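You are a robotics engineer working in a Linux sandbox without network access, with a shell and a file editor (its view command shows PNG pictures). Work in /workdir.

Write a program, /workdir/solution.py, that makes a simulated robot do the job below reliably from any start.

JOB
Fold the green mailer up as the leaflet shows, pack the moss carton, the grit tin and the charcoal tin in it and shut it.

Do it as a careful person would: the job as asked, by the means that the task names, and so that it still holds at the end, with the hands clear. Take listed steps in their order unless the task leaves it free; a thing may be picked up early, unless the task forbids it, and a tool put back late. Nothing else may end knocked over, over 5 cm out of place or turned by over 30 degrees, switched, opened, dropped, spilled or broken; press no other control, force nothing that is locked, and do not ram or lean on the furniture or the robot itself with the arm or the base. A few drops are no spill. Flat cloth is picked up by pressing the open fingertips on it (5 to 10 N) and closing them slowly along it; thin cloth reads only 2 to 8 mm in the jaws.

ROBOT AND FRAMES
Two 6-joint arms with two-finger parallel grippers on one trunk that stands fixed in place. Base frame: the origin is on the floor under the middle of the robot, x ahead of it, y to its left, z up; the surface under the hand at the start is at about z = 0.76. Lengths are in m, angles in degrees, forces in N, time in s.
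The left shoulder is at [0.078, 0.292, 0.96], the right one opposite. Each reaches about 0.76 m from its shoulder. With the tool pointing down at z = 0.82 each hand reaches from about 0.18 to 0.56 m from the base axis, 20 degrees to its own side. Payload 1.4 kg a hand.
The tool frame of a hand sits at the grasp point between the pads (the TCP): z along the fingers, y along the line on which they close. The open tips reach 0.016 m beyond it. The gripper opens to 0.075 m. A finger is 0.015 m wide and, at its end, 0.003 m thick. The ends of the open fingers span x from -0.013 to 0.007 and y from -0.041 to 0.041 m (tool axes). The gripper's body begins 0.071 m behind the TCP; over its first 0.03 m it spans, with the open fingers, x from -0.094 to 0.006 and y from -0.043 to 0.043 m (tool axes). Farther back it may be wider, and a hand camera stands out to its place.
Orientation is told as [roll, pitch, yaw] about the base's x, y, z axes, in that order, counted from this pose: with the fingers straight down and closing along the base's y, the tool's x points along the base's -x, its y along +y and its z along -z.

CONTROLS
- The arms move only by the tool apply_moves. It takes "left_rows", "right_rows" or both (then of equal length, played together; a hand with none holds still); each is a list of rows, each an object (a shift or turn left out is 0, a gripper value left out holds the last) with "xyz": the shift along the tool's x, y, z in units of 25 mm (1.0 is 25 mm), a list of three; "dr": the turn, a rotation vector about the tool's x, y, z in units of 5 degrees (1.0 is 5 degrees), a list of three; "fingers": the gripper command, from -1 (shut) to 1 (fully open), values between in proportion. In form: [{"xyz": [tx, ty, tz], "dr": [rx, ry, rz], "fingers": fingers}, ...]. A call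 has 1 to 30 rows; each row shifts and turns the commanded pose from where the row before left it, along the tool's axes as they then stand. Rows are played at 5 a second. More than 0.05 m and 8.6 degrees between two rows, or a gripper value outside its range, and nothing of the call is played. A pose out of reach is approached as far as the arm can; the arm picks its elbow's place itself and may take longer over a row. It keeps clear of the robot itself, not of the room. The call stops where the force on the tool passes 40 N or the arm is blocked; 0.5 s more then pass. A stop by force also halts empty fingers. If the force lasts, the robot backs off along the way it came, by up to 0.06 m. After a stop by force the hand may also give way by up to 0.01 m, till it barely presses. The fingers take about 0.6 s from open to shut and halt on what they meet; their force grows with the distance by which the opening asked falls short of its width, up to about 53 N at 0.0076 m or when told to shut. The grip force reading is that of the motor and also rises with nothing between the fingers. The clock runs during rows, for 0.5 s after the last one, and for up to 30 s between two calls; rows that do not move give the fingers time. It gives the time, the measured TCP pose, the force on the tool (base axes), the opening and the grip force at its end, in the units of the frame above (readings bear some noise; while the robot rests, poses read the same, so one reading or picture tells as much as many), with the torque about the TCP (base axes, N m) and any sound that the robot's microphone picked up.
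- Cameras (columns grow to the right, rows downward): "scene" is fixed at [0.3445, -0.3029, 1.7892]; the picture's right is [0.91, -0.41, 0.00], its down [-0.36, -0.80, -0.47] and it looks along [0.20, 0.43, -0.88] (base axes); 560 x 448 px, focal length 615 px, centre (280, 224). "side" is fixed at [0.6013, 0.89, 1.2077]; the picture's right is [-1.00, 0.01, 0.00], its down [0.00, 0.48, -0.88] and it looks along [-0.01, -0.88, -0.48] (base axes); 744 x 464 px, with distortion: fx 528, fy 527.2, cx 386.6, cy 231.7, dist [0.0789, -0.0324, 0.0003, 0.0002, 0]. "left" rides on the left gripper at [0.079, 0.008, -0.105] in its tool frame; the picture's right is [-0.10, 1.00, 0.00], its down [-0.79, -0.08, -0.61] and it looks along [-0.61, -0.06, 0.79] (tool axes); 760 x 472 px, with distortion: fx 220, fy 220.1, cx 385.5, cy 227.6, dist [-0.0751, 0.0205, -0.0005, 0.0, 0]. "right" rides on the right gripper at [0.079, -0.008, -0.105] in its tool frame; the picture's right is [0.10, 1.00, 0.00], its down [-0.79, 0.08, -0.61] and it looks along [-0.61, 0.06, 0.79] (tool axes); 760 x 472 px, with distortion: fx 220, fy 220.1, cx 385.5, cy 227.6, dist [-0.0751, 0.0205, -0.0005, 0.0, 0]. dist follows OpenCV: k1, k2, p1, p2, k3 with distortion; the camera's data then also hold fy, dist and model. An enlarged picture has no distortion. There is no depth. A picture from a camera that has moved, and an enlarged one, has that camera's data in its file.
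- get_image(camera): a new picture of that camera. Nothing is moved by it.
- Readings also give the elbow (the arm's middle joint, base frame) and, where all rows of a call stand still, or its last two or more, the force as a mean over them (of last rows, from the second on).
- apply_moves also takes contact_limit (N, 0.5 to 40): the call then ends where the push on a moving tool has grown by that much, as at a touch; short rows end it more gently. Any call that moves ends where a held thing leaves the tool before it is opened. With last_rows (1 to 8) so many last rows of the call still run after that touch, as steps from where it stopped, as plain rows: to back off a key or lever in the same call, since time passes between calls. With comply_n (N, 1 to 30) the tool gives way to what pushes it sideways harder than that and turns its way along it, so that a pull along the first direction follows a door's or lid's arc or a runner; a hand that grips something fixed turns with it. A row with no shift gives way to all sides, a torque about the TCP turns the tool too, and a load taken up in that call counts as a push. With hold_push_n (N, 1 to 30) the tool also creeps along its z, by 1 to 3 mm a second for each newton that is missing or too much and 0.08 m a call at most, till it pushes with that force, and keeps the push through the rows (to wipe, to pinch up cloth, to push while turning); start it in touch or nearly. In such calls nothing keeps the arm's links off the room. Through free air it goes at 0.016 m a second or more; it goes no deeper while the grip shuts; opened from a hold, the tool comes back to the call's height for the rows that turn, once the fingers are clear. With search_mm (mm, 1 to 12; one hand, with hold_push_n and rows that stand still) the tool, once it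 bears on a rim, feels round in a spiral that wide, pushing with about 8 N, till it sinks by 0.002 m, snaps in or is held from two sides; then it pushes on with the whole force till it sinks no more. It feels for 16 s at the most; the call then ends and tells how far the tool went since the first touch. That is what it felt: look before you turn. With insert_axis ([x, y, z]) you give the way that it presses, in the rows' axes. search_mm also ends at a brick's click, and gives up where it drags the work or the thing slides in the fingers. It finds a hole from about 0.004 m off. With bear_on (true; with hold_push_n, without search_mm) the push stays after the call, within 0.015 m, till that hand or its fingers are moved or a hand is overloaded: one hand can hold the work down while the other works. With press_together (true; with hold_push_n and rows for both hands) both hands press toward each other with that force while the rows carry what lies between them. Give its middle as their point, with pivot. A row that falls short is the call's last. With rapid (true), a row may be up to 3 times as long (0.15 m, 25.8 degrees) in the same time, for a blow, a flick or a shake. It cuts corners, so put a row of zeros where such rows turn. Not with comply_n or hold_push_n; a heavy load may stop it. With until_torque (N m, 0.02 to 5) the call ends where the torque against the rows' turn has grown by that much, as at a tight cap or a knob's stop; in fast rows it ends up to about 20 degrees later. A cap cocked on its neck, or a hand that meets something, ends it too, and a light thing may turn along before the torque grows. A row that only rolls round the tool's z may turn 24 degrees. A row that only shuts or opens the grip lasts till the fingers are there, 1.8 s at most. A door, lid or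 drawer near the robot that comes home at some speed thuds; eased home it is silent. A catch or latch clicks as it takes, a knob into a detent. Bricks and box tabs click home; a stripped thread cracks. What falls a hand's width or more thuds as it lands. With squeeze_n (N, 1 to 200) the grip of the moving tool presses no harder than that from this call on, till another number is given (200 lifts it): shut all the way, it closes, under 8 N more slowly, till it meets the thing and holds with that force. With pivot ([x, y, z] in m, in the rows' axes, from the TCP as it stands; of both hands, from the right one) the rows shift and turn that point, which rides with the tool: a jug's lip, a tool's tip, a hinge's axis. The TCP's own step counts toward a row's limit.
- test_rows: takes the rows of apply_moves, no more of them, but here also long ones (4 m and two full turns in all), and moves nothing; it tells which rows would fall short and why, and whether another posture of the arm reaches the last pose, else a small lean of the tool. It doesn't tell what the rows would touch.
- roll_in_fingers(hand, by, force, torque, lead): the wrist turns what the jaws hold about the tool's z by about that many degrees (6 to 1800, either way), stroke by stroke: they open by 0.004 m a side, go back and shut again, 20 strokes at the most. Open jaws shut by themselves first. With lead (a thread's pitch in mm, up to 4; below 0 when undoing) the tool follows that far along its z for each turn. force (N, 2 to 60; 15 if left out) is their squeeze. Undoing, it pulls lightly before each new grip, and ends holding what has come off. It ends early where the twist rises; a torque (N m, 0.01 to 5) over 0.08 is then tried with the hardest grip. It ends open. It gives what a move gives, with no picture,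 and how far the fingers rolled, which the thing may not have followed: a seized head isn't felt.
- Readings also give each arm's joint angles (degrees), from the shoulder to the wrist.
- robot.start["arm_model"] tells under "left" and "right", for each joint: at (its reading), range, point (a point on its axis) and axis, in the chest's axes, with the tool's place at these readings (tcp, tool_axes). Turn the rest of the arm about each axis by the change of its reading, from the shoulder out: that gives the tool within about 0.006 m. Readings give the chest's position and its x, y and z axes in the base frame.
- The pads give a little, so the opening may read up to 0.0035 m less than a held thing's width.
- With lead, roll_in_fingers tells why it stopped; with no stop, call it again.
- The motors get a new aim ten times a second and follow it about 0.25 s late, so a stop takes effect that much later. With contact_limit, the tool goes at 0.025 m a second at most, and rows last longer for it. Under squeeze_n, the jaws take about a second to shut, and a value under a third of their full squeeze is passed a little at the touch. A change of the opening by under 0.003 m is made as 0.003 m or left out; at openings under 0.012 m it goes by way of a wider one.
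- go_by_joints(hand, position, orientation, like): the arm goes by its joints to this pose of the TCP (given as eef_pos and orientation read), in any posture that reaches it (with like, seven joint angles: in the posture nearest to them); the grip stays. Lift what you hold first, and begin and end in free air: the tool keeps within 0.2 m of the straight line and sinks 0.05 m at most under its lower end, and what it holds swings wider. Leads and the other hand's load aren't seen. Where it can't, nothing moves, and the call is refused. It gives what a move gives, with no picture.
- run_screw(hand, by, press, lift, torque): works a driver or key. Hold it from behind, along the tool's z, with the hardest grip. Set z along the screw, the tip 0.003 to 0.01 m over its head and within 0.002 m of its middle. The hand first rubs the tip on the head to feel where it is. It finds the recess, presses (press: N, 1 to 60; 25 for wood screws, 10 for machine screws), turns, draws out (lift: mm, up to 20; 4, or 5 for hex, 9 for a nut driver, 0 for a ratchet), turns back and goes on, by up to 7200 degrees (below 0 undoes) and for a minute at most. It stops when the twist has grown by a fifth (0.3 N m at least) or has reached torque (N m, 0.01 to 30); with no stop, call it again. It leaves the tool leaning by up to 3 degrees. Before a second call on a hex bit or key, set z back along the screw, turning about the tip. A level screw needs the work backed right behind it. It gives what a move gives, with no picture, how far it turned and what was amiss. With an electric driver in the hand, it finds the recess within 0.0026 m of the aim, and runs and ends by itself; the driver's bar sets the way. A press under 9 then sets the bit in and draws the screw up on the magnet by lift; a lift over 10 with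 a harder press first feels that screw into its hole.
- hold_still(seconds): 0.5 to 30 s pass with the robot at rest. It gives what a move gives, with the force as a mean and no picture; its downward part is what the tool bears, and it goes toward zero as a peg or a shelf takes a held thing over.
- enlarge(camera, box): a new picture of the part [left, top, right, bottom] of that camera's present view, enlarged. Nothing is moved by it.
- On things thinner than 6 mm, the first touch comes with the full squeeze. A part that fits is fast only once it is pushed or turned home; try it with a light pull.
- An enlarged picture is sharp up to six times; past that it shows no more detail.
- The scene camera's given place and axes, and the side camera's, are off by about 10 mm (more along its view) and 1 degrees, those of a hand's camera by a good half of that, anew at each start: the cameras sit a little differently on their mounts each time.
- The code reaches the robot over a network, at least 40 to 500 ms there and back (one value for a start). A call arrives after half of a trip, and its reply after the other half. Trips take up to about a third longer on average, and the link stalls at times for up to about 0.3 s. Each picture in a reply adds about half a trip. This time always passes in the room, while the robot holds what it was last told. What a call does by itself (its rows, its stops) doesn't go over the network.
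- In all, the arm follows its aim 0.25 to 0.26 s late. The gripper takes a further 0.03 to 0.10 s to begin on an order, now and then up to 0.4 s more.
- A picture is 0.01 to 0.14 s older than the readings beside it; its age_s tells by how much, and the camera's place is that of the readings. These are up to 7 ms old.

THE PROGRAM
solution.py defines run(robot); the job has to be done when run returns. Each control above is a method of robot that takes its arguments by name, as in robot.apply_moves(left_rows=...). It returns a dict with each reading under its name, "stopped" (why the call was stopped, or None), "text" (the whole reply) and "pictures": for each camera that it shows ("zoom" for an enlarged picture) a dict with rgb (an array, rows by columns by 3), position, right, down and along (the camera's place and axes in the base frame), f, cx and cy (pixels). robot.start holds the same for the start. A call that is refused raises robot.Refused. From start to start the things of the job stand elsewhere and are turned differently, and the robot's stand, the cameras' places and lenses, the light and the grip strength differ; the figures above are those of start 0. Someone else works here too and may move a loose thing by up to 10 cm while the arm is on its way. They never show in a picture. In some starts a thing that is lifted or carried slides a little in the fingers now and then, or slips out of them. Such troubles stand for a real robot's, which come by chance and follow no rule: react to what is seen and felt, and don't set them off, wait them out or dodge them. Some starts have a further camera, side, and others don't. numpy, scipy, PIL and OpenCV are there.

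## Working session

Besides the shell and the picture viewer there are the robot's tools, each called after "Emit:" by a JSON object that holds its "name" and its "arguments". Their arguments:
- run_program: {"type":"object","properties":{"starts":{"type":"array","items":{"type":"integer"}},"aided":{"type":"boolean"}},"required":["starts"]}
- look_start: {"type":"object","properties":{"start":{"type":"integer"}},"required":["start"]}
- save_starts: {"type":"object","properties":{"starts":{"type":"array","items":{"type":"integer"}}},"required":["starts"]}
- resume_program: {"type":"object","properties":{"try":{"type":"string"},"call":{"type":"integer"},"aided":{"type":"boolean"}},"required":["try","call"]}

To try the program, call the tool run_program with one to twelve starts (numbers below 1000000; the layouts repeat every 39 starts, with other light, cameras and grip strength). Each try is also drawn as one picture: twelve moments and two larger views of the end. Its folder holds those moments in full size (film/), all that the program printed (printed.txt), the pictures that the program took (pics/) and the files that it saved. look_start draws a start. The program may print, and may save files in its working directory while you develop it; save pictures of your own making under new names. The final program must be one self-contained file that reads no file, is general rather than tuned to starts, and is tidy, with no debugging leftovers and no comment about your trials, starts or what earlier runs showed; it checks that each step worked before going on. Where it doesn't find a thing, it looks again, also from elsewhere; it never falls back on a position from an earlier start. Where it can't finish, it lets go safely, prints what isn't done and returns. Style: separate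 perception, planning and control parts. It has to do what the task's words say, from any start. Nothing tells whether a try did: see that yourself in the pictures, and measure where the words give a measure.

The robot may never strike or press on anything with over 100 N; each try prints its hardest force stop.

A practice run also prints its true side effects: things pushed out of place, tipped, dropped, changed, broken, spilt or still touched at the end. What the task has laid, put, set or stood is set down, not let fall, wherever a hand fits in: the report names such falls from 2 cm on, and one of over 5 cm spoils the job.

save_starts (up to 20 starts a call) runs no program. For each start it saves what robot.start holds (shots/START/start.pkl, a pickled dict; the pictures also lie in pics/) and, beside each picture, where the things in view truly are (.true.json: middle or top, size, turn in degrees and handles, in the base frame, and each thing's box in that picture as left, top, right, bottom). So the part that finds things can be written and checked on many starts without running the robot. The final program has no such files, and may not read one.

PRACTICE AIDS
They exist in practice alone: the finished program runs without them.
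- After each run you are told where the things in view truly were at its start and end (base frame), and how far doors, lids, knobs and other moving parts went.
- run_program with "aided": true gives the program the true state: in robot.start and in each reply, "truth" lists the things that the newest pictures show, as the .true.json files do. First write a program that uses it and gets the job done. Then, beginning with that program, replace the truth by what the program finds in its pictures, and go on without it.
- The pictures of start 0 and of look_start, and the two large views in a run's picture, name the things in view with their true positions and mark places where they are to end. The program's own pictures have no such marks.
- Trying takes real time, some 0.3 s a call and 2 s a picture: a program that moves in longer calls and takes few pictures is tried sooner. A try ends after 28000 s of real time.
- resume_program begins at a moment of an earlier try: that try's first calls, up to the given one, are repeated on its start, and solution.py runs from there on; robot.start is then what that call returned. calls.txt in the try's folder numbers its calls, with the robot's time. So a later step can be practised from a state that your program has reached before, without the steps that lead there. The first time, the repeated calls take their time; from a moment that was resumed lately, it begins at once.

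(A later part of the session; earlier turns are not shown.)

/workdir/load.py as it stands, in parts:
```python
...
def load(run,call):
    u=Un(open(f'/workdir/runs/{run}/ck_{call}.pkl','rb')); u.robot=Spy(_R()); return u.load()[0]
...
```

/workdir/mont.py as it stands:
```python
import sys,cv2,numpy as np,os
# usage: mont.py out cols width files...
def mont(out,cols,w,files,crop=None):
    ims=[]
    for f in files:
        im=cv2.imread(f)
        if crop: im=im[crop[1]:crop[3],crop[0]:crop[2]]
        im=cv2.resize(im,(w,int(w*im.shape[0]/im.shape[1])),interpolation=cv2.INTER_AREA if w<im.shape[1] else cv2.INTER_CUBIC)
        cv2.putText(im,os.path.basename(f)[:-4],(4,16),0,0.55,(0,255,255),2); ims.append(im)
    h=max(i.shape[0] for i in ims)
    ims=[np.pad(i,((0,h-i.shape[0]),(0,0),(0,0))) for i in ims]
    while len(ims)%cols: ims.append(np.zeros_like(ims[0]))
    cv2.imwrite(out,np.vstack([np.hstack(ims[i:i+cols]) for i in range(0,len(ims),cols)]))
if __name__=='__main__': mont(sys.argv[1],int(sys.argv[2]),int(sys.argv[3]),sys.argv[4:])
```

```bash
cd /workdir; sed -n 75,355p src/a_geo.py
```

```text
    angle = np.asarray(angle, float)[..., None, None]
    return np.eye(3) + sind(angle) * cross + (1 - cosd(angle)) * (cross @ cross)


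def frame(rotation=np.eye(3), place=np.zeros(3)):
    rotation, place = np.asarray(rotation), np.asarray(place)
    pose = np.zeros(np.broadcast_shapes(rotation.shape[:-2], place.shape[:-1]) + (4, 4))
    pose[..., :3, :3], pose[..., :3, 3], pose[..., 3, 3] = rotation, place, 1
    return pose


def rotate(rotation, vector):
    return (rotation[..., :3, :3] @ np.asarray(vector, float)[..., None])[..., 0]


def carry(pose, point):
    return rotate(pose, point) + pose[..., :3, 3]


def inverse(pose):
    back = np.swapaxes(pose[..., :3, :3], -1, -2)
    return frame(back, -rotate(back, pose[..., :3, 3]))


def hinge(point, axis, angle):
    """The motion that turns about a line."""
    rotation = turn(axis, angle)
    return frame(rotation, point - rotate(rotation, point))


def motion(shift_and_turn):
    """A pose from a shift and a rotation vector in degrees."""
    spin = np.asarray(shift_and_turn[3:], float)
    return frame(cv2.Rodrigues(np.radians(spin))[0], shift_and_turn[:3])


def difference(start, end):
    """The shift and rotation vector that lead from one pose to another, in the first's axes."""
    step = inverse(start) @ end
    return np.r_[step[:3, 3], np.degrees(cv2.Rodrigues(step[:3, :3].copy())[0].ravel())]


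def blend(start, end, share):
    return start @ motion(difference(start, end) * share)


def on_table(x, y, yaw):
    return frame(turn(Z, yaw), [x, y, TABLE])


def yaw_of(pose):
    return np.degrees(np.arctan2(pose[1, 0], pose[0, 0]))


def wrap(angle, period=360):
    return (angle + period / 2) % period - period / 2


def beads(start, end, radius, count):
    """A row of spheres (x, y, z, radius) in metres, from millimetres."""
    return np.c_[np.linspace(start, end, count), np.full(count, radius)] / 1000


TIP = mm(0, 0, 16)
PALM = mm(6, 0, -63)
WIDE = 0.075
FINGER_BALLS = np.array([
    (-4, 1.5, 14.5, 1.7), (4, 1.5, 14.5, 1.7), (4, 2, 6, 2.3), (-4, 2, 6, 2.3), (-12, 2, 6, 2.3),
    (3, 3, -4, 3.3), (-8, 3, -4, 3.3), (-19, 3, -4, 3.3), (1, 4, -16, 5), (-13, 4, -16, 5),
    (-27, 4, -16, 5), (-1, 6, -30, 7.5), (-19, 6, -30, 7.5), (-37, 6, -30, 7.5), (-3, 10, -45, 10),
    (-20, 10, -45, 10), (-37, 10, -45, 10), (-54, 10, -47, 10), (-4, 12, -59, 11),
    (-24, 12, -59, 11), (-44, 12, -59, 11), (-65, 12, -58, 11), (-85, 12, -61, 10)]) / 1000
HAND_BALLS = np.vstack([
    *[beads([-82, y, -74], [-7, y, -74], 16, 4) for y in (-27, 0, 27)],
    beads([-44, 0, -140], [-44, 0, -95], 30, 3), beads([-83, 0, -97], [-83, 0, -97], 17, 1),
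    beads([-10, 0, -122], [60, 0, -122], 9, 6), beads([85, 0, -121], [85, 0, -121], 21, 1)])
FINGERS = 2 * len(FINGER_BALLS)
GRIPPER = FINGERS + len(HAND_BALLS)


def gripper_balls(opening):
    """Spheres that fill the gripper, in the tool frame; the fingers come first."""
    finger = FINGER_BALLS + [0, opening / 2, 0, 0]
    return np.vstack([finger, finger * [1, -1, 1, 1], HAND_BALLS])


class Arm:
    """Kinematics of one arm, with the errors of its readings once they are measured."""

    LOW = np.array([-148, -88, 2, -88, 2, -118.])
    HIGH = np.array([173, 118, 175, 88, 178, 118.])
    DRAWN_AT = np.array([0, 0, 90, 90, 90, 0.])
    DOWN = np.diag([-1., 1, -1])
    STIFFNESS = np.radians([80, 80, 80, 10, 10, 10])  # N m per degree, seen by the readings
    SAG = np.array([0.06, 0.06, 0.08, 0.3, 0.3, 0.3])  # degrees per N m, not seen by them
    FRICTION = np.array([0.1, 0.3, 0.15, 0.15, 0.18, 0.2])  # degrees by which joints stick
    MASSES = ((1, mm(80, 0, 1100), 1.4), (2, mm(200, 0, 1284), 1.0), (3, mm(360, 0, 1250), 0.47),
              (4, mm(325, 0, 1200), 0.4), (5, mm(315, 0, 1120), 0.7))
    LINK_BALLS = (
        (4, beads([325, 0, 1210], [325, 0, 1190], 32, 2)),
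        (3, np.r_[beads([360, 0, 1275], [375, 0, 1240], 32, 2),
                  beads([375, 0, 1210], [400, 0, 1210], 38, 2)]),
        (2, np.r_[beads([325, -12, 1284], [325, 12, 1284], 36, 2),
                  beads([290, 0, 1284], [160, 0, 1284], 36, 4),
                  beads([120, 0, 1280], [80, 0, 1224], 45, 2)]),
        (1, beads([80, 0, 1224], [80, 0, 1066], 42, 4)))

    def __init__(self, hand):
        self.side = side = SIDE[hand]
        self.across = mm(0, 300 * side, 0)
        self.pivots = self.across + mm([60, 0, 919], [80, 0, 960], [80, 0, 1224], [325, 0, 1284],
                                       [325, 0, 1210], [325, 0, 1210])
        self.axes = np.array([-side * Z, Y, Y, Y, side * X, side * Z])
        self.flange = frame(self.DOWN, self.across + mm(281, 0, 1043.7))
        self.offsets = np.zeros(6)
        self.base = np.eye(4)
        self.mount = None

    def links(self, joints):
        poses, pose = [], np.eye(4)
        for i in range(6):
            pose = pose @ hinge(self.pivots[i], self.axes[i], joints[..., i] - self.DRAWN_AT[i])
            poses.append(pose)
        return np.stack(poses, -3)

    def forward(self, joints):
        return self.links(joints)[..., 5, :, :] @ self.flange

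    def solve(self, pose):
        """Joint angles of the ideal arm for tool poses; NaN where they are out of reach."""
        wrist = carry(pose, mm(-44, 0, -166.3)) - self.across - mm(60, 0, 960)
        heading = np.degrees(np.arctan2(wrist[..., 1], wrist[..., 0]))
        rotation = turn(Z, -heading) @ pose[..., :3, :3]
        pitch = np.degrees(np.arctan2(-rotation[..., 0, 2], -rotation[..., 2, 2]))
        roll = np.degrees(np.arcsin(np.clip(rotation[..., 1, 2], -1, 1)))
        rest = turn(X, -roll) @ turn(Y, -pitch) @ rotation @ self.DOWN
        spin = np.degrees(np.arctan2(rest[..., 1, 0], rest[..., 0, 0]))
        out = norm(wrist[..., :2]) - 0.02 + 0.074 * sind(pitch)
        up = wrist[..., 2] + 0.074 * cosd(pitch)
        upper, fore = 0.264, np.hypot(0.245, 0.06)
        cosine = (out ** 2 + up ** 2 - upper ** 2 - fore ** 2) / (2 * upper * fore)
        bend = np.arccos(np.where(abs(cosine) <= 1, cosine, np.nan))
        shoulder = np.degrees(np.arctan2(out, up)
                              - np.arctan2(fore * np.sin(bend), upper + fore * np.cos(bend)))
        elbow = np.degrees(bend + np.arctan2(0.06, 0.245))
        return np.stack([-self.side * heading, shoulder, elbow, 180 + pitch - shoulder - elbow,
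                         90 + self.side * roll, self.side * spin], -1)

    def torques(self, joints, force=np.zeros(3), point=TIP):
        """Joint torques of the arm's weight, and of a force on a point of the tool."""
        links = self.links(joints)
        pivots, axes = carry(links, self.pivots), rotate(links, self.axes)

        def moments(place, load):
            return (np.cross(place[..., None, :] - pivots, load[..., None, :]) * axes).sum(-1)

        weight = sum(moments(carry(links[..., i, :, :], centre + self.across), -9.81 * mass * Z)
                     * (np.arange(6) <= i) for i, centre, mass in self.MASSES)
        return weight, moments(carry(links[..., 5, :, :] @ self.flange, point), np.asarray(force))

    def true_joints(self, read_pose, force=np.zeros(3)):
        joints = self.solve(read_pose)
        return joints + self.offsets + self.SAG * sum(self.torques(joints, force))

    def true_pose(self, read_pose, force=np.zeros(3)):
        return self.base @ self.forward(self.true_joints(read_pose, force))

    def joints_at(self, pose):
        return self.solve(inverse(self.base) @ pose)

    def motor_aim(self, pose, push=np.zeros(3), point=TIP):
        """The motors' aim that rests the tool at a true pose while it pushes with a force."""
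        joints = self.joints_at(pose)
        weight, load = self.torques(joints, push, point)
        return joints - self.offsets - self.SAG * (weight - load) + load / self.STIFFNESS

    def exerted(self, aim, joints, point=TIP):
        """The force with which a point of the tool pushes, by how far the joints trail their aim."""
        levers = np.stack([self.torques(joints, axis, point)[1] for axis in np.eye(3)], 1)
        return np.linalg.lstsq(levers / (self.STIFFNESS * self.FRICTION)[:, None],
                               (aim - joints) / self.FRICTION, rcond=None)[0]

    def leeway(self, aim):
        """Degrees left to the nearest joint limit or to the stretched elbow."""
        room = np.minimum(aim - self.LOW, self.HIGH - aim).min(-1)
        return np.nan_to_num(np.minimum(room, (aim[..., 2] - 20) / 2), nan=-90)

    def balls(self, joints, opening):
        """Centres and radii of the spheres that fill gripper and arm."""
        links = self.base @ self.links(joints)
        parts = [(links[..., 5, :, :] @ self.flange, gripper_balls(opening))]
        parts += [(links[..., i, :, :], balls + [*self.across, 0]) for i, balls in self.LINK_BALLS]
        centres = [balls[:, :3] @ np.swapaxes(pose[..., :3, :3], -1, -2) + pose[..., None, :3, 3]
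                   for pose, balls in parts]
        return np.concatenate(centres, -2), np.concatenate([balls[:, 3] for _, balls in parts])


CARD = 0.003


class Panel:
    """A flat piece of the mailer: its parent, hinge and outline as they lie in the blank."""

    def __init__(self, parent, point, axis, outline):
        self.parent = parent
        self.point, self.axis = mm(*point, 0), np.array([*axis, 0.])
        self.outline = np.c_[mm(*outline), np.zeros(len(outline))]
        self.normals = np.cross(unit(np.roll(self.outline, -1, 0) - self.outline), Z)
        self.reach = (self.outline * self.normals).sum(1)

    def outside(self, points):
        """How far points, given in the panel's frame, lie beyond its outline."""
        return (points @ self.normals.T - self.reach).max(-1)


def mailer_panels():
    def band(u0, u1, v):
        return [(u0, -v), (u1, -v), (u1, v), (u0, v)]

    def strip(v0, v1, u0, u1):
        return [(-u0, v0), (u0, v0), (u1, v1), (-u1, v1)]

    tuck = [(230.5, 77.5), (268, 77.5), (278, 74.5), (285, 67.5), (288, 58)]
    ear = [(60, 90), (118.8, 90), (117.2, 117), (103.6, 142.5), (63.5, 142.5), (60, 139)]
    wing = [(123.5, 83), (223, 83), (203.5, 137.7), (169, 137.7), (152.5, 126.3), (137.5, 113),
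            (127.5, 98)]
    panels = {
        'floor': Panel(None, (56.5, 0), (0, 1), band(-56.5, 56.5, 93.3)),
        'front': Panel('floor', (-56.5, 0), (0, 1), band(-120.7, -56.5, 90)),
        'back': Panel('floor', (56.5, 0), (0, -1), band(56.5, 121.5, 90)),
        'lid': Panel('back', (121.5, 0), (0, -1), band(121.5, 230.5, 83)),
        'tuck': Panel('lid', (230.5, 0), (0, -1), [(u, -v) for u, v in tuck] + tuck[::-1])}
    paired = {
        'front ear': ('front', 90, [(-u, v) for u, v in ear[::-1]]),
        'back ear': ('back', 90, ear),
        'outer': ('floor', 93.3, strip(93.3, 158.3, 57.5, 57.5)),
        'top': ('outer', 158.3, strip(158.3, 165.2, 54, 54)),
        'inner': ('top', 165.2, strip(165.2, 227.6, 54, 50.6)),
        'wing': ('lid', 83, wing)}
    for hand, side in SIDE.items():
        for name, (parent, v, outline) in paired.items():
            panels[f'{hand} {name}'] = Panel(
                f'{hand} {parent}' if parent in paired else parent, (0, side * v), (side, 0),
                [(u, side * w) for u, w in outline[::side]])
    return panels


PANELS = mailer_panels()


class Mailer:
    """The mailer's pose and the angles of its creases (0 is flat); the floor's angle is how far it has tipped back."""

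    def __init__(self, pose, angles=None):
        self.pose = pose
        self.angles = dict.fromkeys(PANELS, 0.) | (angles or {})
        self.frames, lying = {}, pose @ frame(place=CARD / 2 * Z)
        for name, panel in PANELS.items():
            self.frames[name] = self.frames.get(panel.parent, lying) @ hinge(panel.point, panel.axis, self.angles[name])

    @property
    def level(self):
        return self.folded({'floor': 0})

    def folded(self, angles):
        return Mailer(self.pose, self.angles | angles)

    def moved(self, pose):
        return Mailer(pose, self.angles)

    def at(self, u, v, z=0, panel=None):
        """A place in millimetres of the mailer's frame, or of a panel as it lay in the blank."""
        return carry(self.frames[panel] if panel else self.pose, mm(u, v, z))

    def along(self, direction):
        return rotate(self.pose, direction)

    def distance(self, pose):
        """How far the floor's corners lie from where they would lie in another pose."""
        corners = PANELS['floor'].outline
        return norm(carry(self.pose, corners) - carry(pose, corners)).max()
```

```bash
cd /workdir; ls runs/065_start1/pics/*.png | xargs -n1 basename | awk -F_ '$1>=275 && $1<=345' | tr '\n' ' '; echo; ls runs/065_start15/pics/*.png | xargs -n1 basename | awk -F_ '$1>=285 && $1<=330' | tr '\n' ' '; sed -n 270,300p runs/065_start1/calls.txt; cat vw.py
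```

```text
280_zoom.png 281_left.png 282_right.png 293_zoom.png 294_left.png 295_right.png 298_zoom.png 302_zoom.png 303_left.png 304_right.png 306_zoom.png 307_left.png 308_right.png 314_zoom.png 315_left.png 316_right.png 318_zoom.png 320_zoom.png 322_zoom.png 324_zoom.png 327_zoom.png 330_zoom.png 332_zoom.png 334_zoom.png 336_zoom.png 338_zoom.png 340_zoom.png 342_zoom.png 344_zoom.png 
285_zoom.png 286_left.png 287_right.png 298_zoom.png 299_left.png 300_right.png 304_zoom.png 308_zoom.png 309_left.png 310_right.png 312_zoom.png 313_left.png 314_right.png 320_zoom.png 321_left.png 322_right.png 324_zoom.png 326_zoom.png 328_zoom.png 330_zoom.png 270 466.9 s get_image
271 469.3 s apply_moves
272 471.3 s apply_moves
273 473.7 s apply_moves
274 476.1 s apply_moves
275 476.2 s enlarge
276 476.3 s get_image
277 476.5 s get_image
278 479.3 s apply_moves
279 479.4 s enlarge
280 481.5 s apply_moves
281 481.6 s enlarge
282 485.4 s apply_moves
283 485.5 s enlarge
284 487.8 s apply_moves
285 487.9 s enlarge
286 490.6 s apply_moves
287 492.3 s apply_moves
288 492.3 s enlarge
289 494.2 s apply_moves
290 494.2 s enlarge
291 498.5 s apply_moves
292 498.6 s enlarge
293 500.4 s apply_moves
294 500.5 s enlarge
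295 502.6 s apply_moves
296 502.6 s enlarge
297 509.1 s apply_moves
298 509.1 s enlarge
299 513.4 s apply_moves
300 513.5 s enlarge
# python3 vw.py RUN CALL [name=angle ...]: views with borders of the true state (found: white, missed: red)
from load import *
run,call=sys.argv[1],int(sys.argv[2]); k=[k for k in looks(run) if k['call']==call][-1]; V=views_of(run,k)
g=Mailer(*k['got']); t=Mailer(*k['truth']); t=t.folded({a:g.angles[a] for a in t.angles if ab(a) in k['missing']})
alt=t.folded({n:float(a.split('=')[1]) for a in sys.argv[3:] for n in t.angles if ab(n)==a.split('=')[0]}); rows=[]
for m in ([t,alt] if sys.argv[3:] else [t]):
    ims=[]
    for v in V:
        im=np.ascontiguousarray(np.clip(v.rgb*(255 if v.rgb.max()<=1.01 else 1),0,255).astype(np.uint8)); b=Borders(v,v.pose,m,7)
        P=v.pixels(carry(np.array(list(m.frames.values()))[b.panel],b.local)); ms=np.full(len(P),99.); ms[b.found]=abs(b.misses(v,v.pose,m))
        for p,d in zip(P,ms): cv2.circle(im,np.round(p).astype(int).tolist(),2,(255,255,255) if d<3.5 else (255,200,0) if d<99 else (255,0,0),-1)
        print('%.0f/%d'%b.support(v,v.pose,m,3.5),end=' ')
        if len(P):
            lo=np.maximum(P.min(0)-25,0).astype(int); hi=(P.max(0)+25).astype(int); im=im[lo[1]:hi[1],lo[0]:hi[0]]
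        s=min(480/im.shape[1],380/im.shape[0]); im=cv2.resize(im,None,fx=s,fy=s); c=np.zeros((381,481,3),np.uint8); c[:im.shape[0],:im.shape[1]]=im; ims.append(c)
    print(); rows.append(np.hstack(ims))
Image.fromarray(np.vstack(rows)).save('a.png')
```

```bash
cd /workdir; A=runs/065_start1/pics; B=runs/065_start15/pics; python3 mont.py a.png 3 600 $A/314_zoom.png $A/320_zoom.png $A/322_zoom.png $B/320_zoom.png $B/326_zoom.png $B/328_zoom.png
```

```text
(no output)
```

View /workdir/a.png

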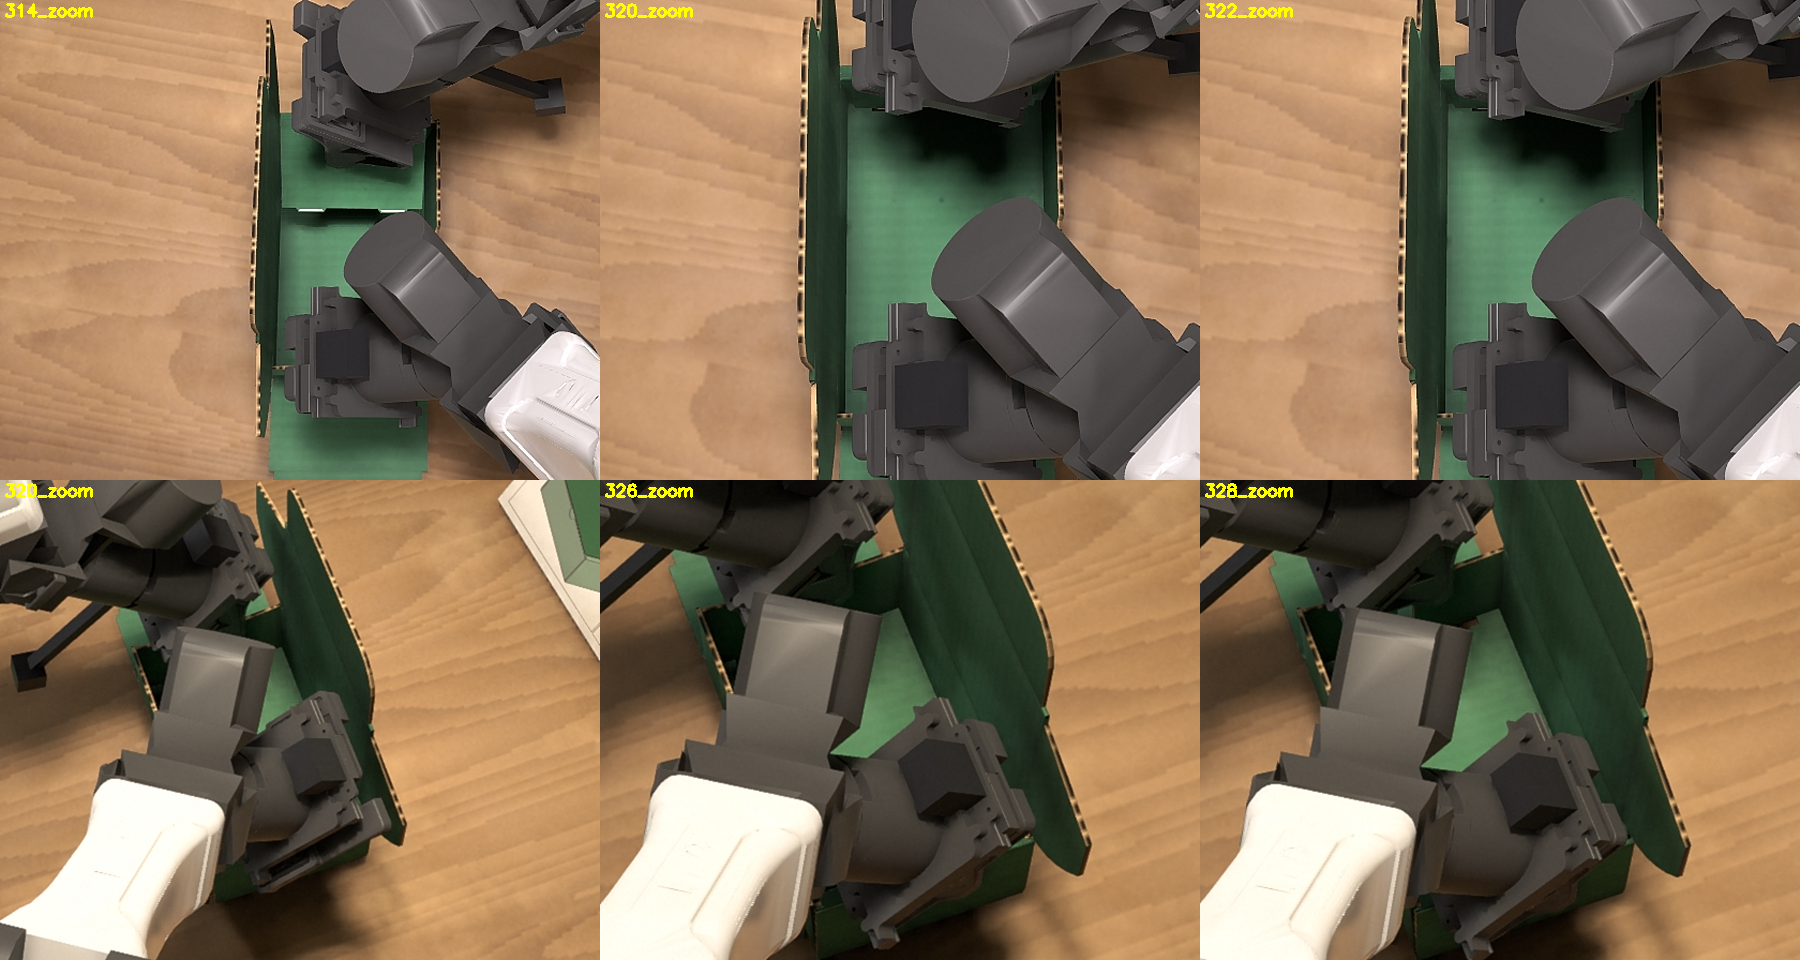

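```bash
cd /workdir; A=runs/065_start1/pics; python3 mont.py a.png 2 760 $A/315_left.png $A/316_right.png; python3 - <<'P'
import json,glob
f=sorted(glob.glob('/workdir/shots/1/*.true.json'))
print(f)
d=json.load(open([x for x in f if 'scene' in x][0]))
for t in (d if isinstance(d,list) else d.get('things',d)): print(str(t)[:330])
P
```

```text
[]Traceback (most recent call last):
  File "<stdin>", line 4, in <module>
IndexError: list index out of range
```

View /workdir/a.png

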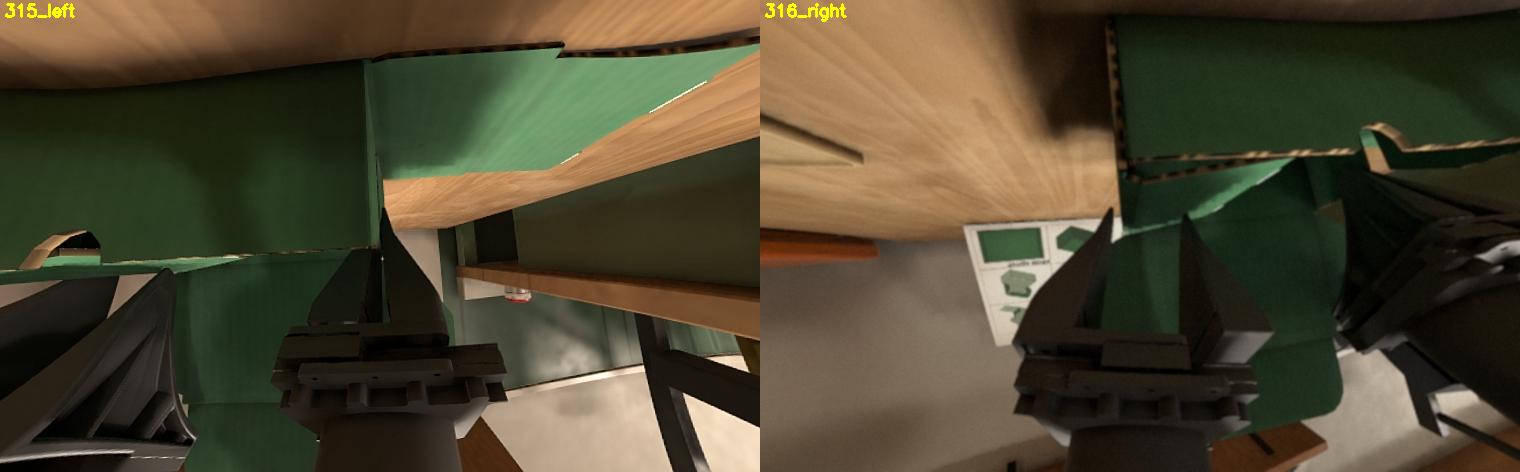

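```bash
cd /workdir; ./lg 065_start0 344 388; echo -----; ./lg 065_start11 255 322
```

```text
344 604s LOOK ag0.86 [468 218] 15 e0.9/-0.2 mv4 FR=89 BA=62 lfe=98(93) lbe=85 li=4? rfe=92 rbe=91 ro=39 rt=9 ri=5
== lock the right inner wall 344 604s
347 roll_over r [20 -56 70] e[0 -1 6] P[3.7 2.2 -8] op 41.8 | box [-0.9 0.3] 0 FR=89 BA=62 lfe=93 lbe=86 rfe=91 rbe=99 ro=90 rt=65 ri=22
348 let_go l [-57 45 37] e[0 0 1] P[-0.3 0.3 1.3] op 2.5
350 let_go l [-55 45 87] e[-3 0 -2] P[-0.4 1.0 3.6] op 32.5
353 620s LOOK ag0.81 [468 218] 15 e0.7/-0.2 mv0 FR=90 BA=62 lfe=93 lbe=85 li=3? rfe=90 rbe=91(99) ro=90 rt=67 ri=34(24)
357 624s LOOK ag0.82 [467 218] 15 e0.4/-0.2 mv1 FR=90 BA=61 lfe=93? lbe=86 li=4? rfe=90 rbe=94(99) ro=90 rt=70(64) ri=36(24)
358 grip l [43 93 48] e[-1 1 0] P[-0.1 -0.0 0.8] op 32.5
360 run l [21 91 35] e[3 -1 4] P[0.4 -0.0 -0.3] op 1.9
361 bear_down l [21 91 35] e[4 -2 5] P[0.9 0.2 -10] op 1.9
364 635s LOOK ag0.66 [469 222] 14 e1.3/-0.2 mv6 TILT2 FR=85? BA=91? lfe=95 lbe=92 li=3? rfe=88(91) rbe=91 ro=89 rt=68 ri=28
366 roll_over r [20 -72 22] e[18 3 33] P[3.4 0.6 -8] op 27.0 | box [-1.7 0.1] 1 lfe=93 lbe=90 rfe=91 rbe=90 ro=89 rt=73 ri=62
368 latch r [20 -90 16] e[18 4 33] P[2.1 1.3 -4.9] op 10.9 | box [-0.8 -0.1] 2 lfe=93 lbe=90 rfe=90 rbe=90 ro=90.2 rt=71.7 ri=100.8
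STOP 369 row 21 (right hand): the arm was blocked; the commanded pose is now the measured one ('l', [-0.0, -0.0], [-0.0, -8.0]) ('r', [-0.0, -1.0, 0.0], [-0.0, -20.0])
370 latch r [-39 -91 70] e[14 5 1] P[0.0 0.0 0.0] op 14.6 | box [2.6 1.1] 1 BA=91 lfe=93 lbe=90 rfe=90 rbe=90 ro=90.0 rt=70.7 ri=103.0
FAILED 370 Bump ['roll_over', 'latch', 'follow', 'follow', 'play']
RECOVER 370
375 650s LOOK ag0.79 [472 219] 14 e0.5/-0.2 mv5 FR=86? BA=81 lfe=95 lbe=86 li=3? rfe=90 rbe=91 ro=88 rt=65 ri=29(93)
anchor 377 l [-2.3 0.4 3.6] [0.3 1.5 0.4]
378 ease r [17 -81 60] e[-6 -4 -14] P[1.9 0.6 -0.3] op 28.5
379 ease r [-5 -84 82] e[-5 -3 -13] P[2.5 0.7 -1.1] op 28.5
381 ease r [-277 -510 327] e[-1 -1 -40] P[0.0 0.0 0.0] op 28.8
anchor 382 r [0. 0. 0.] [0. 0. 0.]
387 683s LOOK ag0.00 [472 219] 14 e556.7/3.8 mv0 TILT47 FR=86 BA=81 lfe=95 lbe=86 li=3? rfe=90 rbe=91 ro=88 rt=65(62) ri=29(94)
OVER 388 696s
-----
258 464s LOOK ag0.79 [438 180] 2 e1.7/-0.5 mv0 FR=90 BA=61 lfe=91? lbe=84 rfe=89 rbe=99 ro=91 rt=63 ri=28
259 grip l [44 94 49] e[-1 0 -3] P[-0.2 0.1 1.3] op 32.4
261 run l [21 91 35] e[3 0 0] P[-3.7 0.1 5] op 2.1
262 bear_down l [21 91 35] e[4 -1 1] P[-2.9 0.2 -4.1] op 2.1
265 474s LOOK ag0.59 [439 182] 1 e1.6/0.4 mv2 TILT1 FR=91? BA=90? lfe=92 lbe=90 rfe=90 rbe=98(92) ro=90 rt=66 ri=28
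267 roll_over r [20 -72 22] e[9 1 12] P[0.9 -0.5 -3.9] op 27.0 | box [-2.6 0.7] 1 lfe=91 lbe=89 rfe=90 rbe=92 ro=89.5 rt=71.5 ri=87.6
269 latch r [20 -90 16] e[6 1 13] P[0.8 0.9 -2.6] op 8.7 | box [-2.6 0.7] 1 lfe=91 lbe=89 rfe=90 rbe=90 ro=90.0 rt=69.8 ri=110.3
STOP 270 row 17 (right hand): the arm was blocked; the commanded pose is now the measured one ('l', [0.0, -0.0], [-0.0, -8.0]) ('r', [-1.0, -0.0], [-0.0, -20.0])
271 latch r [-39 -90 70] e[6 2 1] P[0.0 0.0 0.0] op 9.3 | box [-0.6 1.6] 1 BA=91 lfe=91 lbe=90 rfe=90 rbe=90 ro=89.8 rt=74.9 ri=105.3
FAILED 271 Bump ['roll_over', 'latch', 'follow', 'follow', 'play']
RECOVER 271
276 487s LOOK ag0.74 [438 180] 2 e0.6/-0.5 mv2 FR=88? BA=89 lfe=85(91) lbe=91(84) rfe=90 rbe=98(90) ro=91 rt=66(74) ri=28(105)
anchor 278 l [-1.3 -0.2 0.6] [0. 1.4 0.3]
279 ease r [11 -86 56] e[-5 -4 -12] P[-0.4 -0.3 2.1] op 23.4
280 ease r [-9 -90 81] e[-4 -4 -12] P[-0.7 -0.3 2.7] op 23.4
anchor 282 r [-7.4 -0. -0.4] [1.3 2. -0.4]
285 519s LOOK ag0.86 [434 168] 2 e0.5/-0.9 mv13 FR=87 BA=87 lfe=91 lbe=85 rfe=90? rbe=98? ro=90? rt=79? ri=30?
== lock the right inner wall 285 519s
289 527s LOOK ag0.82 [434 169] 2 e0.9/-0.8 mv1 FR=87 BA=87 lfe=92 lbe=85 rfe=90? rbe=97? ro=89? rt=80(74) ri=32?
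290 grip l [24 93 38] e[0 1 2] P[0.9 -0.2 -1.3] op 32.1
292 run l [21 91 35] e[2 0 4] P[1.7 -0.2 -0.9] op 2.1
293 bear_down l [21 91 35] e[4 0 5] P[0.5 -0.1 -8] op 2.1
296 536s LOOK ag0.77 [434 170] 3 e1.0/-0.4 mv3 TILT1 FR=87 BA=89 lfe=91 lbe=89 rfe=91? rbe=98? ro=89? rt=85(73) ri=34(106)
299 roll_over r [20 -54 57] e[-11 -19 -19] P[-0.2 -0.4 0.3] op 44.4 | box [0. -0.] 0 lfe=91 lbe=89 rfe=90 rbe=90 ro=89.8 rt=73.2 ri=105.9
302 545s LOOK ag0.62 [434 170] 3 e0.3/-0.1 mv1 FR=87? BA=90? lfe=91 lbe=89 rfe=90 rbe=90 ro=90 rt=67(73) ri=35(106)
304 roll_over r [20 -72 22] e[-2 -14 -4] P[1.1 -0.0 -1.0] op 27.3 | box [-0.1 -0.8] 1 BA=91 lfe=91 lbe=89 rfe=90 rbe=90 ro=89.8 rt=73.4 ri=105.7
306 latch r [20 -90 16] e[-2 -2 2] P[0.4 0.2 0.5] op 8.4 | box [0.7 -2.8] 1 BA=91 lfe=91 lbe=88 rfe=90 rbe=90 ro=90.0 rt=74.5 ri=105.8
308 latch r [-39 -90 70] e[0 1 2] P[0.9 1.1 -22] op 9.3 | box [0.7 -2.8] 1 BA=91 lfe=91 lbe=88 rfe=90 rbe=90 ro=90.0 rt=78.7 ri=101.6
310 latch r [-39 -90 70] e[0 0 0] P[0.5 0.6 -26] op 12.3 | box [0.7 -2.8] 1 BA=91 lfe=91 lbe=88 rfe=90 rbe=90 ro=89.6 rt=91.3 ri=89.1
312 latch r [-39 -90 70] e[-1 -2 -1] P[0.4 0.6 -0.5] op 12.3 | box [0.7 -2.8] 1 BA=91 lfe=91 lbe=88 rfe=90 rbe=90 ro=89.6 rt=90.8 ri=89.1
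314 latch r [20 -90 16] e[-1 -1 0] P[0.5 0.4 -0.4] op 30.3 | box [0.7 -2.8] 1 BA=91 lfe=91 lbe=88 rfe=90 rbe=90 ro=89.6 rt=90.3 ri=89.1
316 roll_over r [20 -90 86] e[0 -2 -6] P[-0.2 0.1 0.5] op 30.3 | box [0.7 -2.8] 1 lfe=91 lbe=88 rfe=90 rbe=90 ro=89.6 rt=90.3 ri=89.1
318 let_go l [21 91 35] e[2 0 4] P[1.3 0.0 -1.7] op 2.1
320 let_go l [18 91 84] e[-2 -1 -3] P[-1.8 0.2 2.3] op 32.1
```

```bash
cd /workdir; ./lg 065_start12 330 372; echo -----; ./lg 065_start20 254 300; echo ----; ./lg 065_start6 305 340
```

```text
332 586s LOOK ag0.71 [455 138] -6 e1.1/0.2 mv0 FR=94? BA=63 lfe=89 lbe=90 rfe=89 rbe=100 ro=90 rt=65 ri=29(19)
333 grip l [42 91 48] e[-4 0 -5] P[0.1 0.1 0.6] op 32.3
335 run l [21 91 35] e[0 0 -1] P[-2.7 0.5 3.6] op 2.1
336 bear_down l [21 91 35] e[0 0 -2] P[-2.9 0.2 -3.0] op 2.1
339 596s LOOK ag0.64 [455 142] -6 e0.6/0.3 mv4 TILT1 FR=93? BA=91? lfe=93(90) lbe=87 rfe=89 rbe=98(90) ro=90 rt=64(68) ri=31(19)
341 roll_over r [20 -72 22] e[13 4 23] P[0.9 -0.4 -5.0] op 27.8 | box [-1.1 0.2] 1 lfe=90 lbe=90 rfe=90 rbe=90 ro=90 rt=70 ri=77
343 latch r [20 -90 16] e[10 2 22] P[0.5 0.9 -3.3] op 8.6 | box [-1.1 0.2] 1 lfe=90 lbe=90 rfe=90 rbe=90 ro=90.0 rt=69.4 ri=110.6
345 latch r [-39 -89 70] e[5 4 3] P[-1.2 -0.1 -22] op 9.4 | box [-1.9 -0.9] 0 BA=91 lfe=90 lbe=90 rfe=90 rbe=90 ro=90.0 rt=69.2 ri=110.8
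STOP 346 row 8 (right hand): the arm was blocked; the commanded pose is now the measured one ('l', [0.0, 0.0], [-0.0, -8.0]) ('r', [1.0, 1.0, 1.0], [-0.0, -25.0])
347 latch r [-39 -89 70] e[5 4 0] P[0.0 0.0 0.0] op 12.8 | box [1.9 0.6] 0 BA=91 lfe=90 lbe=91 rfe=90 rbe=90 ro=89.7 rt=69.8 ri=106.0
FAILED 347 Bump ['roll_over', 'latch', 'follow', 'follow', 'play']
RECOVER 347
352 611s LOOK ag0.80 [456 143] -6 e0.1/0.2 mv2 TILT1 FR=87? BA=90 lfe=93(90) lbe=87 rfe=94(90) rbe=98(90) ro=90 rt=64(70) ri=31(106)
STOP 353 row 1 (right hand): the held thing left the tool; the commanded pose is now the measured one ('l', [0.0, 0.0], [0.0, 0.0]) ('r', [0.0, -1.0], [0.0, 0.0])
anchor 355 l [-0.6 -0.4 1.8] [0.3 0.2 0]
356 ease r [12 -87 56] e[-2 -3 -7] P[-0.5 -0.1 1.5] op 11.2
357 ease r [-5 -90 86] e[-2 -4 -9] P[0.1 0.3 1.0] op 11.2
anchor 359 r [-1.5 -1.2 1.3] [0.6 0.4 -0.1]
364 645s LOOK ag0.00 [456 143] -6 e445.2/-8.8 mv0 TILT45 FR=87 BA=90 lfe=93(90) lbe=87 rfe=94(90) rbe=98(90) ro=90 rt=64 ri=31(112)
== set the mailer where both hands reach it 366 666s
anchor 369 r [0.1 1.4 0.7] [0.3 0.4 -0.1]
-----
254 tilt l [-60 45 37] e[0 1 2] P[-0.1 -0.0 -0.5] op 2.5
255 bear_down l [-60 45 37] e[1 2 3] P[-0.5 -0.1 -12] op 2.5
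256 raise_side r [0 -175 55] e[0 1 -5] P[-0.7 -1.7 0.9] op 0.0
257 tilt l [-57 45 37] e[0 2 2] P[-0.2 -0.1 0.6] op 2.5
258 bear_down l [-57 45 37] e[1 2 3] P[-0.3 -0.5 -13] op 2.5
261 457s LOOK ag0.84 [449 92] -3 e1.1/0.0 mv3 FR=90 BA=61 lfe=93 lbe=83 rfe=90 rbe=92 ro=36 rt=17(3) ri=-10(1)
== lock the right inner wall 261 457s
264 roll_over r [20 -56 70] e[2 -1 3] P[0.3 0.3 -3.8] op 41.7 | box [-0.6 -1] 0 FR=90 BA=61 lfe=92 lbe=84 rfe=90 rbe=98 ro=90 rt=63 ri=30
265 let_go l [-57 45 37] e[0 1 2] P[0.1 -0.4 -0.6] op 2.5
267 let_go l [-56 45 87] e[-2 2 -4] P[-0.3 0.5 2.4] op 32.5
270 473s LOOK ag0.89 [449 92] -3 e1.2/0.1 mv0 FR=91 BA=61 lfe=92 lbe=83 rfe=90 rbe=92(98) ro=91 rt=64 ri=30
274 478s LOOK ag0.82 [449 92] -3 e1.2/0.1 mv0 FR=90 BA=61 lfe=92? lbe=84 rfe=90 rbe=98 ro=91 rt=66(63) ri=28
275 grip l [44 94 48] e[-2 1 -4] P[-0.2 0.1 1.9] op 32.5
277 run l [21 91 35] e[0 0 -1] P[-1.1 0.2 2.1] op 2.2
278 bear_down l [21 91 35] e[2 0 1] P[-1.3 0.3 -6] op 2.2
281 488s LOOK ag0.75 [451 93] -2 e1.0/-0.0 mv4 TILT2 FR=87? BA=91? lfe=91 lbe=89 rfe=90 rbe=92 ro=91 rt=72 ri=31
283 roll_over r [20 -72 22] e[2 1 6] P[2.5 -0.4 -4.5] op 26.9 | box [-0.2 0] 0 BA=91 lfe=92 lbe=89 rfe=90 rbe=90 ro=89 rt=98 ri=63
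285 latch r [20 -90 16] e[3 1 11] P[1.7 1.0 -2.9] op 8.7 | box [0.8 1.1] 1 lfe=92 lbe=89 rfe=90 rbe=90 ro=90.0 rt=71.3 ri=108.8
287 latch r [-39 -89 70] e[4 5 2] P[-0.3 0.2 -21] op 9.8 | box [-1.3 2] 2 BA=90 lfe=91 lbe=88 rfe=90 rbe=90 ro=89.8 rt=81.7 ri=98.6
289 latch r [-39 -89 70] e[0 2 0] P[0.1 -0.1 -0.7] op 12.3 | box [-1.3 2] 2 BA=90 lfe=91 lbe=88 rfe=90 rbe=90 ro=89.6 rt=82.5 ri=96.8
291 latch r [20 -90 16] e[0 2 1] P[0.6 0.1 -1.0] op 30.2 | box [-1.3 2] 2 BA=90 lfe=91 lbe=88 rfe=90 rbe=90 ro=89.6 rt=82.5 ri=96.8
293 roll_over r [20 -90 86] e[-1 0 -6] P[-0.6 -0.2 0.5] op 30.2 | box [-1.3 2] 2 lfe=91 lbe=88 rfe=90 rbe=90 ro=89.6 rt=82.5 ri=96.8
295 let_go l [21 91 35] e[-2 3 -2] P[-1.2 -0.1 1.7] op 2.2
297 let_go l [18 91 84] e[-2 1 -4] P[-2.0 0.0 2.8] op 32.2
----
305 559s LOOK ag0.89 [408 157] 1 e1.5/0.7 mv4 FR=89 BA=60 lfe=89 lbe=88 lo=-3(0) li=4(1) rfe=88 rbe=92 ro=31(37) rt=9? ri=5?
308 roll_over r [20 -56 70] e[0 -5 4] P[1.4 1.2 -6] op 43.9 | box [-1.5 0.1] -1 FR=90 BA=60 lfe=92 lbe=89 rfe=90 rbe=97 ro=90 rt=58 ri=35
309 let_go l [-56 45 37] e[3 -1 0] P[-0.3 0.2 -0.1] op 2.4
311 let_go l [-54 45 87] e[-1 0 -4] P[0.1 -0.2 -1.1] op 32.4
314 576s LOOK ag0.85 [408 157] 1 e1.9/0.8 mv0 FR=89 BA=60 lfe=90 lbe=89 lo=-3(0) li=4? rfe=91 rbe=93(97) ro=88 rt=65(59) ri=31(35)
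318 582s LOOK ag0.84 [408 157] 1 e1.7/0.8 mv0 FR=89 BA=61 lfe=91? lbe=90 li=4? rfe=89 rbe=98 ro=90 rt=65(59) ri=30(35)
319 grip l [44 91 49] e[3 0 1] P[-0.1 0.1 -1.2] op 32.4
321 run l [21 91 35] e[10 0 6] P[-5 0.4 7] op 2.1
322 bear_down l [21 91 35] e[10 0 6] P[-4.9 0.1 -2.5] op 2.1
325 592s LOOK ag0.80 [412 160] 0 e1.9/1.0 mv7 FR=88? BA=91? lfe=91 lbe=91 rfe=92 rbe=93 ro=90 rt=67 ri=30
327 roll_over r [20 -72 22] e[4 -2 6] P[0.4 -1.2 -2.7] op 27.9 | box [-1.9 -0.2] 0 lfe=92 lbe=91 rfe=90 rbe=92 ro=89.7 rt=70.4 ri=93.4
329 latch r [20 -90 16] e[2 0 8] P[0.5 0.4 -1.3] op 8.6 | box [-1.9 -0.2] 0 lfe=91 lbe=91 rfe=90 rbe=90 ro=90.0 rt=70.5 ri=109.6
331 latch r [-39 -91 70] e[5 0 4] P[-2.0 -0.7 -21] op 9.2 | box [-1.9 -0.2] 0 BA=91 lfe=91 lbe=91 rfe=90 rbe=90 ro=89.8 rt=75.5 ri=104.7
333 latch r [-39 -91 70] e[4 -1 2] P[-2.8 -1.7 -24] op 12.1 | box [-1.9 -0.2] 0 BA=91 lfe=91 lbe=91 rfe=90 rbe=90 ro=89.6 rt=90.0 ri=90.0
335 latch r [-39 -91 70] e[1 1 -2] P[-1.0 -0.5 0.9] op 12.2 | box [-1.9 -0.2] 0 BA=91 lfe=91 lbe=91 rfe=90 rbe=90 ro=89.6 rt=89.7 ri=90.0
337 latch r [20 -90 16] e[2 1 -1] P[-0.7 -0.3 0.5] op 30.0 | box [-1.9 -0.2] 0 BA=91 lfe=91 lbe=91 rfe=90 rbe=90 ro=89.6 rt=89.4 ri=90.0
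339 roll_over r [20 -90 86] e[0 -1 -5] P[-0.5 -0.1 0.7] op 30.0 | box [-1.9 -0.2] 0 lfe=91 lbe=91 rfe=90 rbe=90 ro=89.6 rt=89.4 ri=90.0
anchor 341 r [-3.1 -0.9 5.9] [0.5 -0.3 0.3]
```

```bash
cd /workdir; cat load.py; cat mk; cat rt.py | head -40; ls runs/065_start11 | tr '\n' ' '
```

```text
# offline: from load import *; job=load('062_start9',256); L=looks('062_start9')
import sys,pickle,glob,io,os,json
_src=''.join(open(f).read() for f in sorted(glob.glob('/workdir/src/*.py')))
LAST='';CHECK='';PEEK=[];CKPT=False;LIMIT=1e9
exec(_src+open('/workdir/dev.py').read().replace("open('log.txt','a')","sys.stdout"))
sight_mailer=_sight; locate_good=_locate; Hands.follow=_follow
from scipy.spatial.transform import Rotation as Rot
from PIL import Image
class _R:
    start={}; Refused=Exception
def load(run,call):
    u=Un(open(f'/workdir/runs/{run}/ck_{call}.pkl','rb')); u.robot=Spy(_R()); return u.load()[0]
def looks(run):
    f=open(f'/workdir/runs/{run}/looks.pkl','rb'); L=[]
    while True:
        try: L.append(pickle.load(f))
        except EOFError: return L
def picture(run,tag):
    n,c=tag; F=sorted(glob.glob(f'/workdir/runs/{run}/pics/*.png')); calls=[l.split() for l in open(f'/workdir/runs/{run}/calls.txt')]
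    k=[int(x[0]) for x in calls if x[-1] in('get_image','enlarge')]; F=[f for f in F if not os.path.basename(f).startswith('000')]
    f=F[k.index(n)-(len(k)-len(F))]; assert c in f,(f,tag); d=json.load(open(f[:-4]+'.json')); d['rgb']=np.array(Image.open(f).convert('RGB')); return d
def views_of(run,k):
    V=[]
    for i,(tag,pose,bl) in enumerate(k['views']):
        v=View(picture(run,tag)); v.pose=pose; v.blockers=bl
        if tag[1] in SIDE: v.doubt=np.r_[[0.002]*3,[0.5]*3]
        V.append(v)
    return V
def angles_of(R,m):
    R=m.pose[:3,:3].T@R@Arm.DOWN; a=Rot.from_matrix(R).as_euler('YXZ',degrees=True); return np.round([-a[0],a[1],a[2]]).astype(int).tolist()
def clear(p,st,other=None,n=4):
    arm=p.arms[st.hand]
    for i,(w,P) in enumerate(zip(st.ways,st.poses)):
        T={}; q=arm.joints_at(P); c,r=arm.balls(q,w.opening); aim=arm.motor_aim(P,w.push,w.point)
        for nm,f in w.mailer.frames.items():
            l=(c-f[:3,3])@f[:3,:3]; g=np.hypot(np.maximum(PANELS[nm].outside(l),0),l[...,2])-CARD/2-r
            T[ab(nm)+'/f']=g[:FINGERS].min(); T[ab(nm)]=g[FINGERS:].min()
        log(i,np.round(carry(inverse(w.mailer.pose),w.place)*1000).astype(int),'lee %.0f off %.0f'%(arm.leeway(aim),1000*norm((arm.forward(aim)-arm.forward(q-arm.offsets))[:3,3])),' '.join('%s=%.0f'%(k,T[k]*1000) for k in sorted(T,key=T.get)[:n]))
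#!/usr/bin/env python3
# ./mk final | ./mk "goal to stop before"|end LIMIT_S [run-prefix call] [-q]
import sys,glob,base64,zlib,os
a=[x for x in sys.argv[1:] if x!='-q']; s=''.join(open(f).read() for f in sorted(glob.glob('src/*.py')))
if a[0]!='final':
    ck=''
    if len(a)>2:
        f=glob.glob(f'runs/{a[2]}*/ck_{a[3]}.pkl')[0]; ck=base64.b64encode(zlib.compress(open(f,'rb').read())).decode(); print(f)
    peek=[] if '-q' in sys.argv else ['latch','roll_over','bend_tuck','curl_wing','shut']
    s+=f'\nLAST={a[0]!r}\nLIMIT={a[1]}\nPEEK={peek}\nCKPT=True\nCHECK={ck!r}\n'+open('dev.py').read()+(open('exp.py').read() if os.path.exists('exp.py') else '')
compile(s,'solution.py','exec'); open('solution.py','w').write(s)
# regression of sight_mailer in recovery mode: python3 rt.py STEP OFFSET MODE runs...   MODE: 0 as run, 1 expected=truth, 2 one ear wrong
from load import *
import time
step,off,mode=map(int,sys.argv[1:4]); n=bad=0; T=0; rng=np.random.default_rng(0)
for run in sys.argv[4:]:
    for k in looks(run)[off::step]:
        t=Mailer(*k['truth'])
        if max(t.angles.values())<20: continue
        try: V=views_of(run,k)
        except Exception as e: print('skip',run,k['call'],repr(e)[:60]); continue
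        e=Mailer(*k['expected']); sp=k['spreads']; R={n:s for n,s in CREASE_RANGES.items() if sp.get(n,0)>2.5}
        g=Mailer(*k['got']); ref={a:(g.angles[a] if ab(a) in k['missing'] else t.angles[a]) for a in t.angles}; tag=''
        if mode: e=e.folded(ref)
        if mode==2:
            ears=[a for a in R if 'ear' in a]
            if not ears: continue
            a=ears[rng.integers(len(ears))]; e=e.folded({a:0 if ref[a]>40 else 78}); tag='['+ab(a)+']'
        t0=time.time(); r=sight_mailer(V,e,sp,R); T+=time.time()-t0; n+=1
        E=['%s=%.0f(%.0f%s)'%(ab(a),r.mailer.angles[a],ref[a],'?'*(ab(a) in k['missing'])) for a in ref if abs(r.mailer.angles[a]-ref[a])>8]
        if E or r.mailer.distance(t.pose)>.005: bad+=1; print(run,k['call'],tag,'ag%.2f'%r.agreement,'%.0f'%(1000*r.mailer.distance(t.pose)),*E,flush=True)
print(n,'looks',bad,'bad','%.1fs each'%(T/n))
calls.txt ck_0.pkl ck_114.pkl ck_141.pkl ck_159.pkl ck_166.pkl ck_191.pkl ck_199.pkl ck_226.pkl ck_233.pkl ck_245.pkl ck_285.pkl ck_324.pkl ck_345.pkl ck_372.pkl ck_374.pkl ck_39.pkl ck_393.pkl ck_412.pkl ck_431.pkl ck_456.pkl ck_466.pkl ck_496.pkl ck_507.pkl ck_517.pkl ck_563.pkl ck_595.pkl ck_625.pkl ck_93.pkl film film.png log.txt looks.pkl pics printed.txt solution.py 
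```

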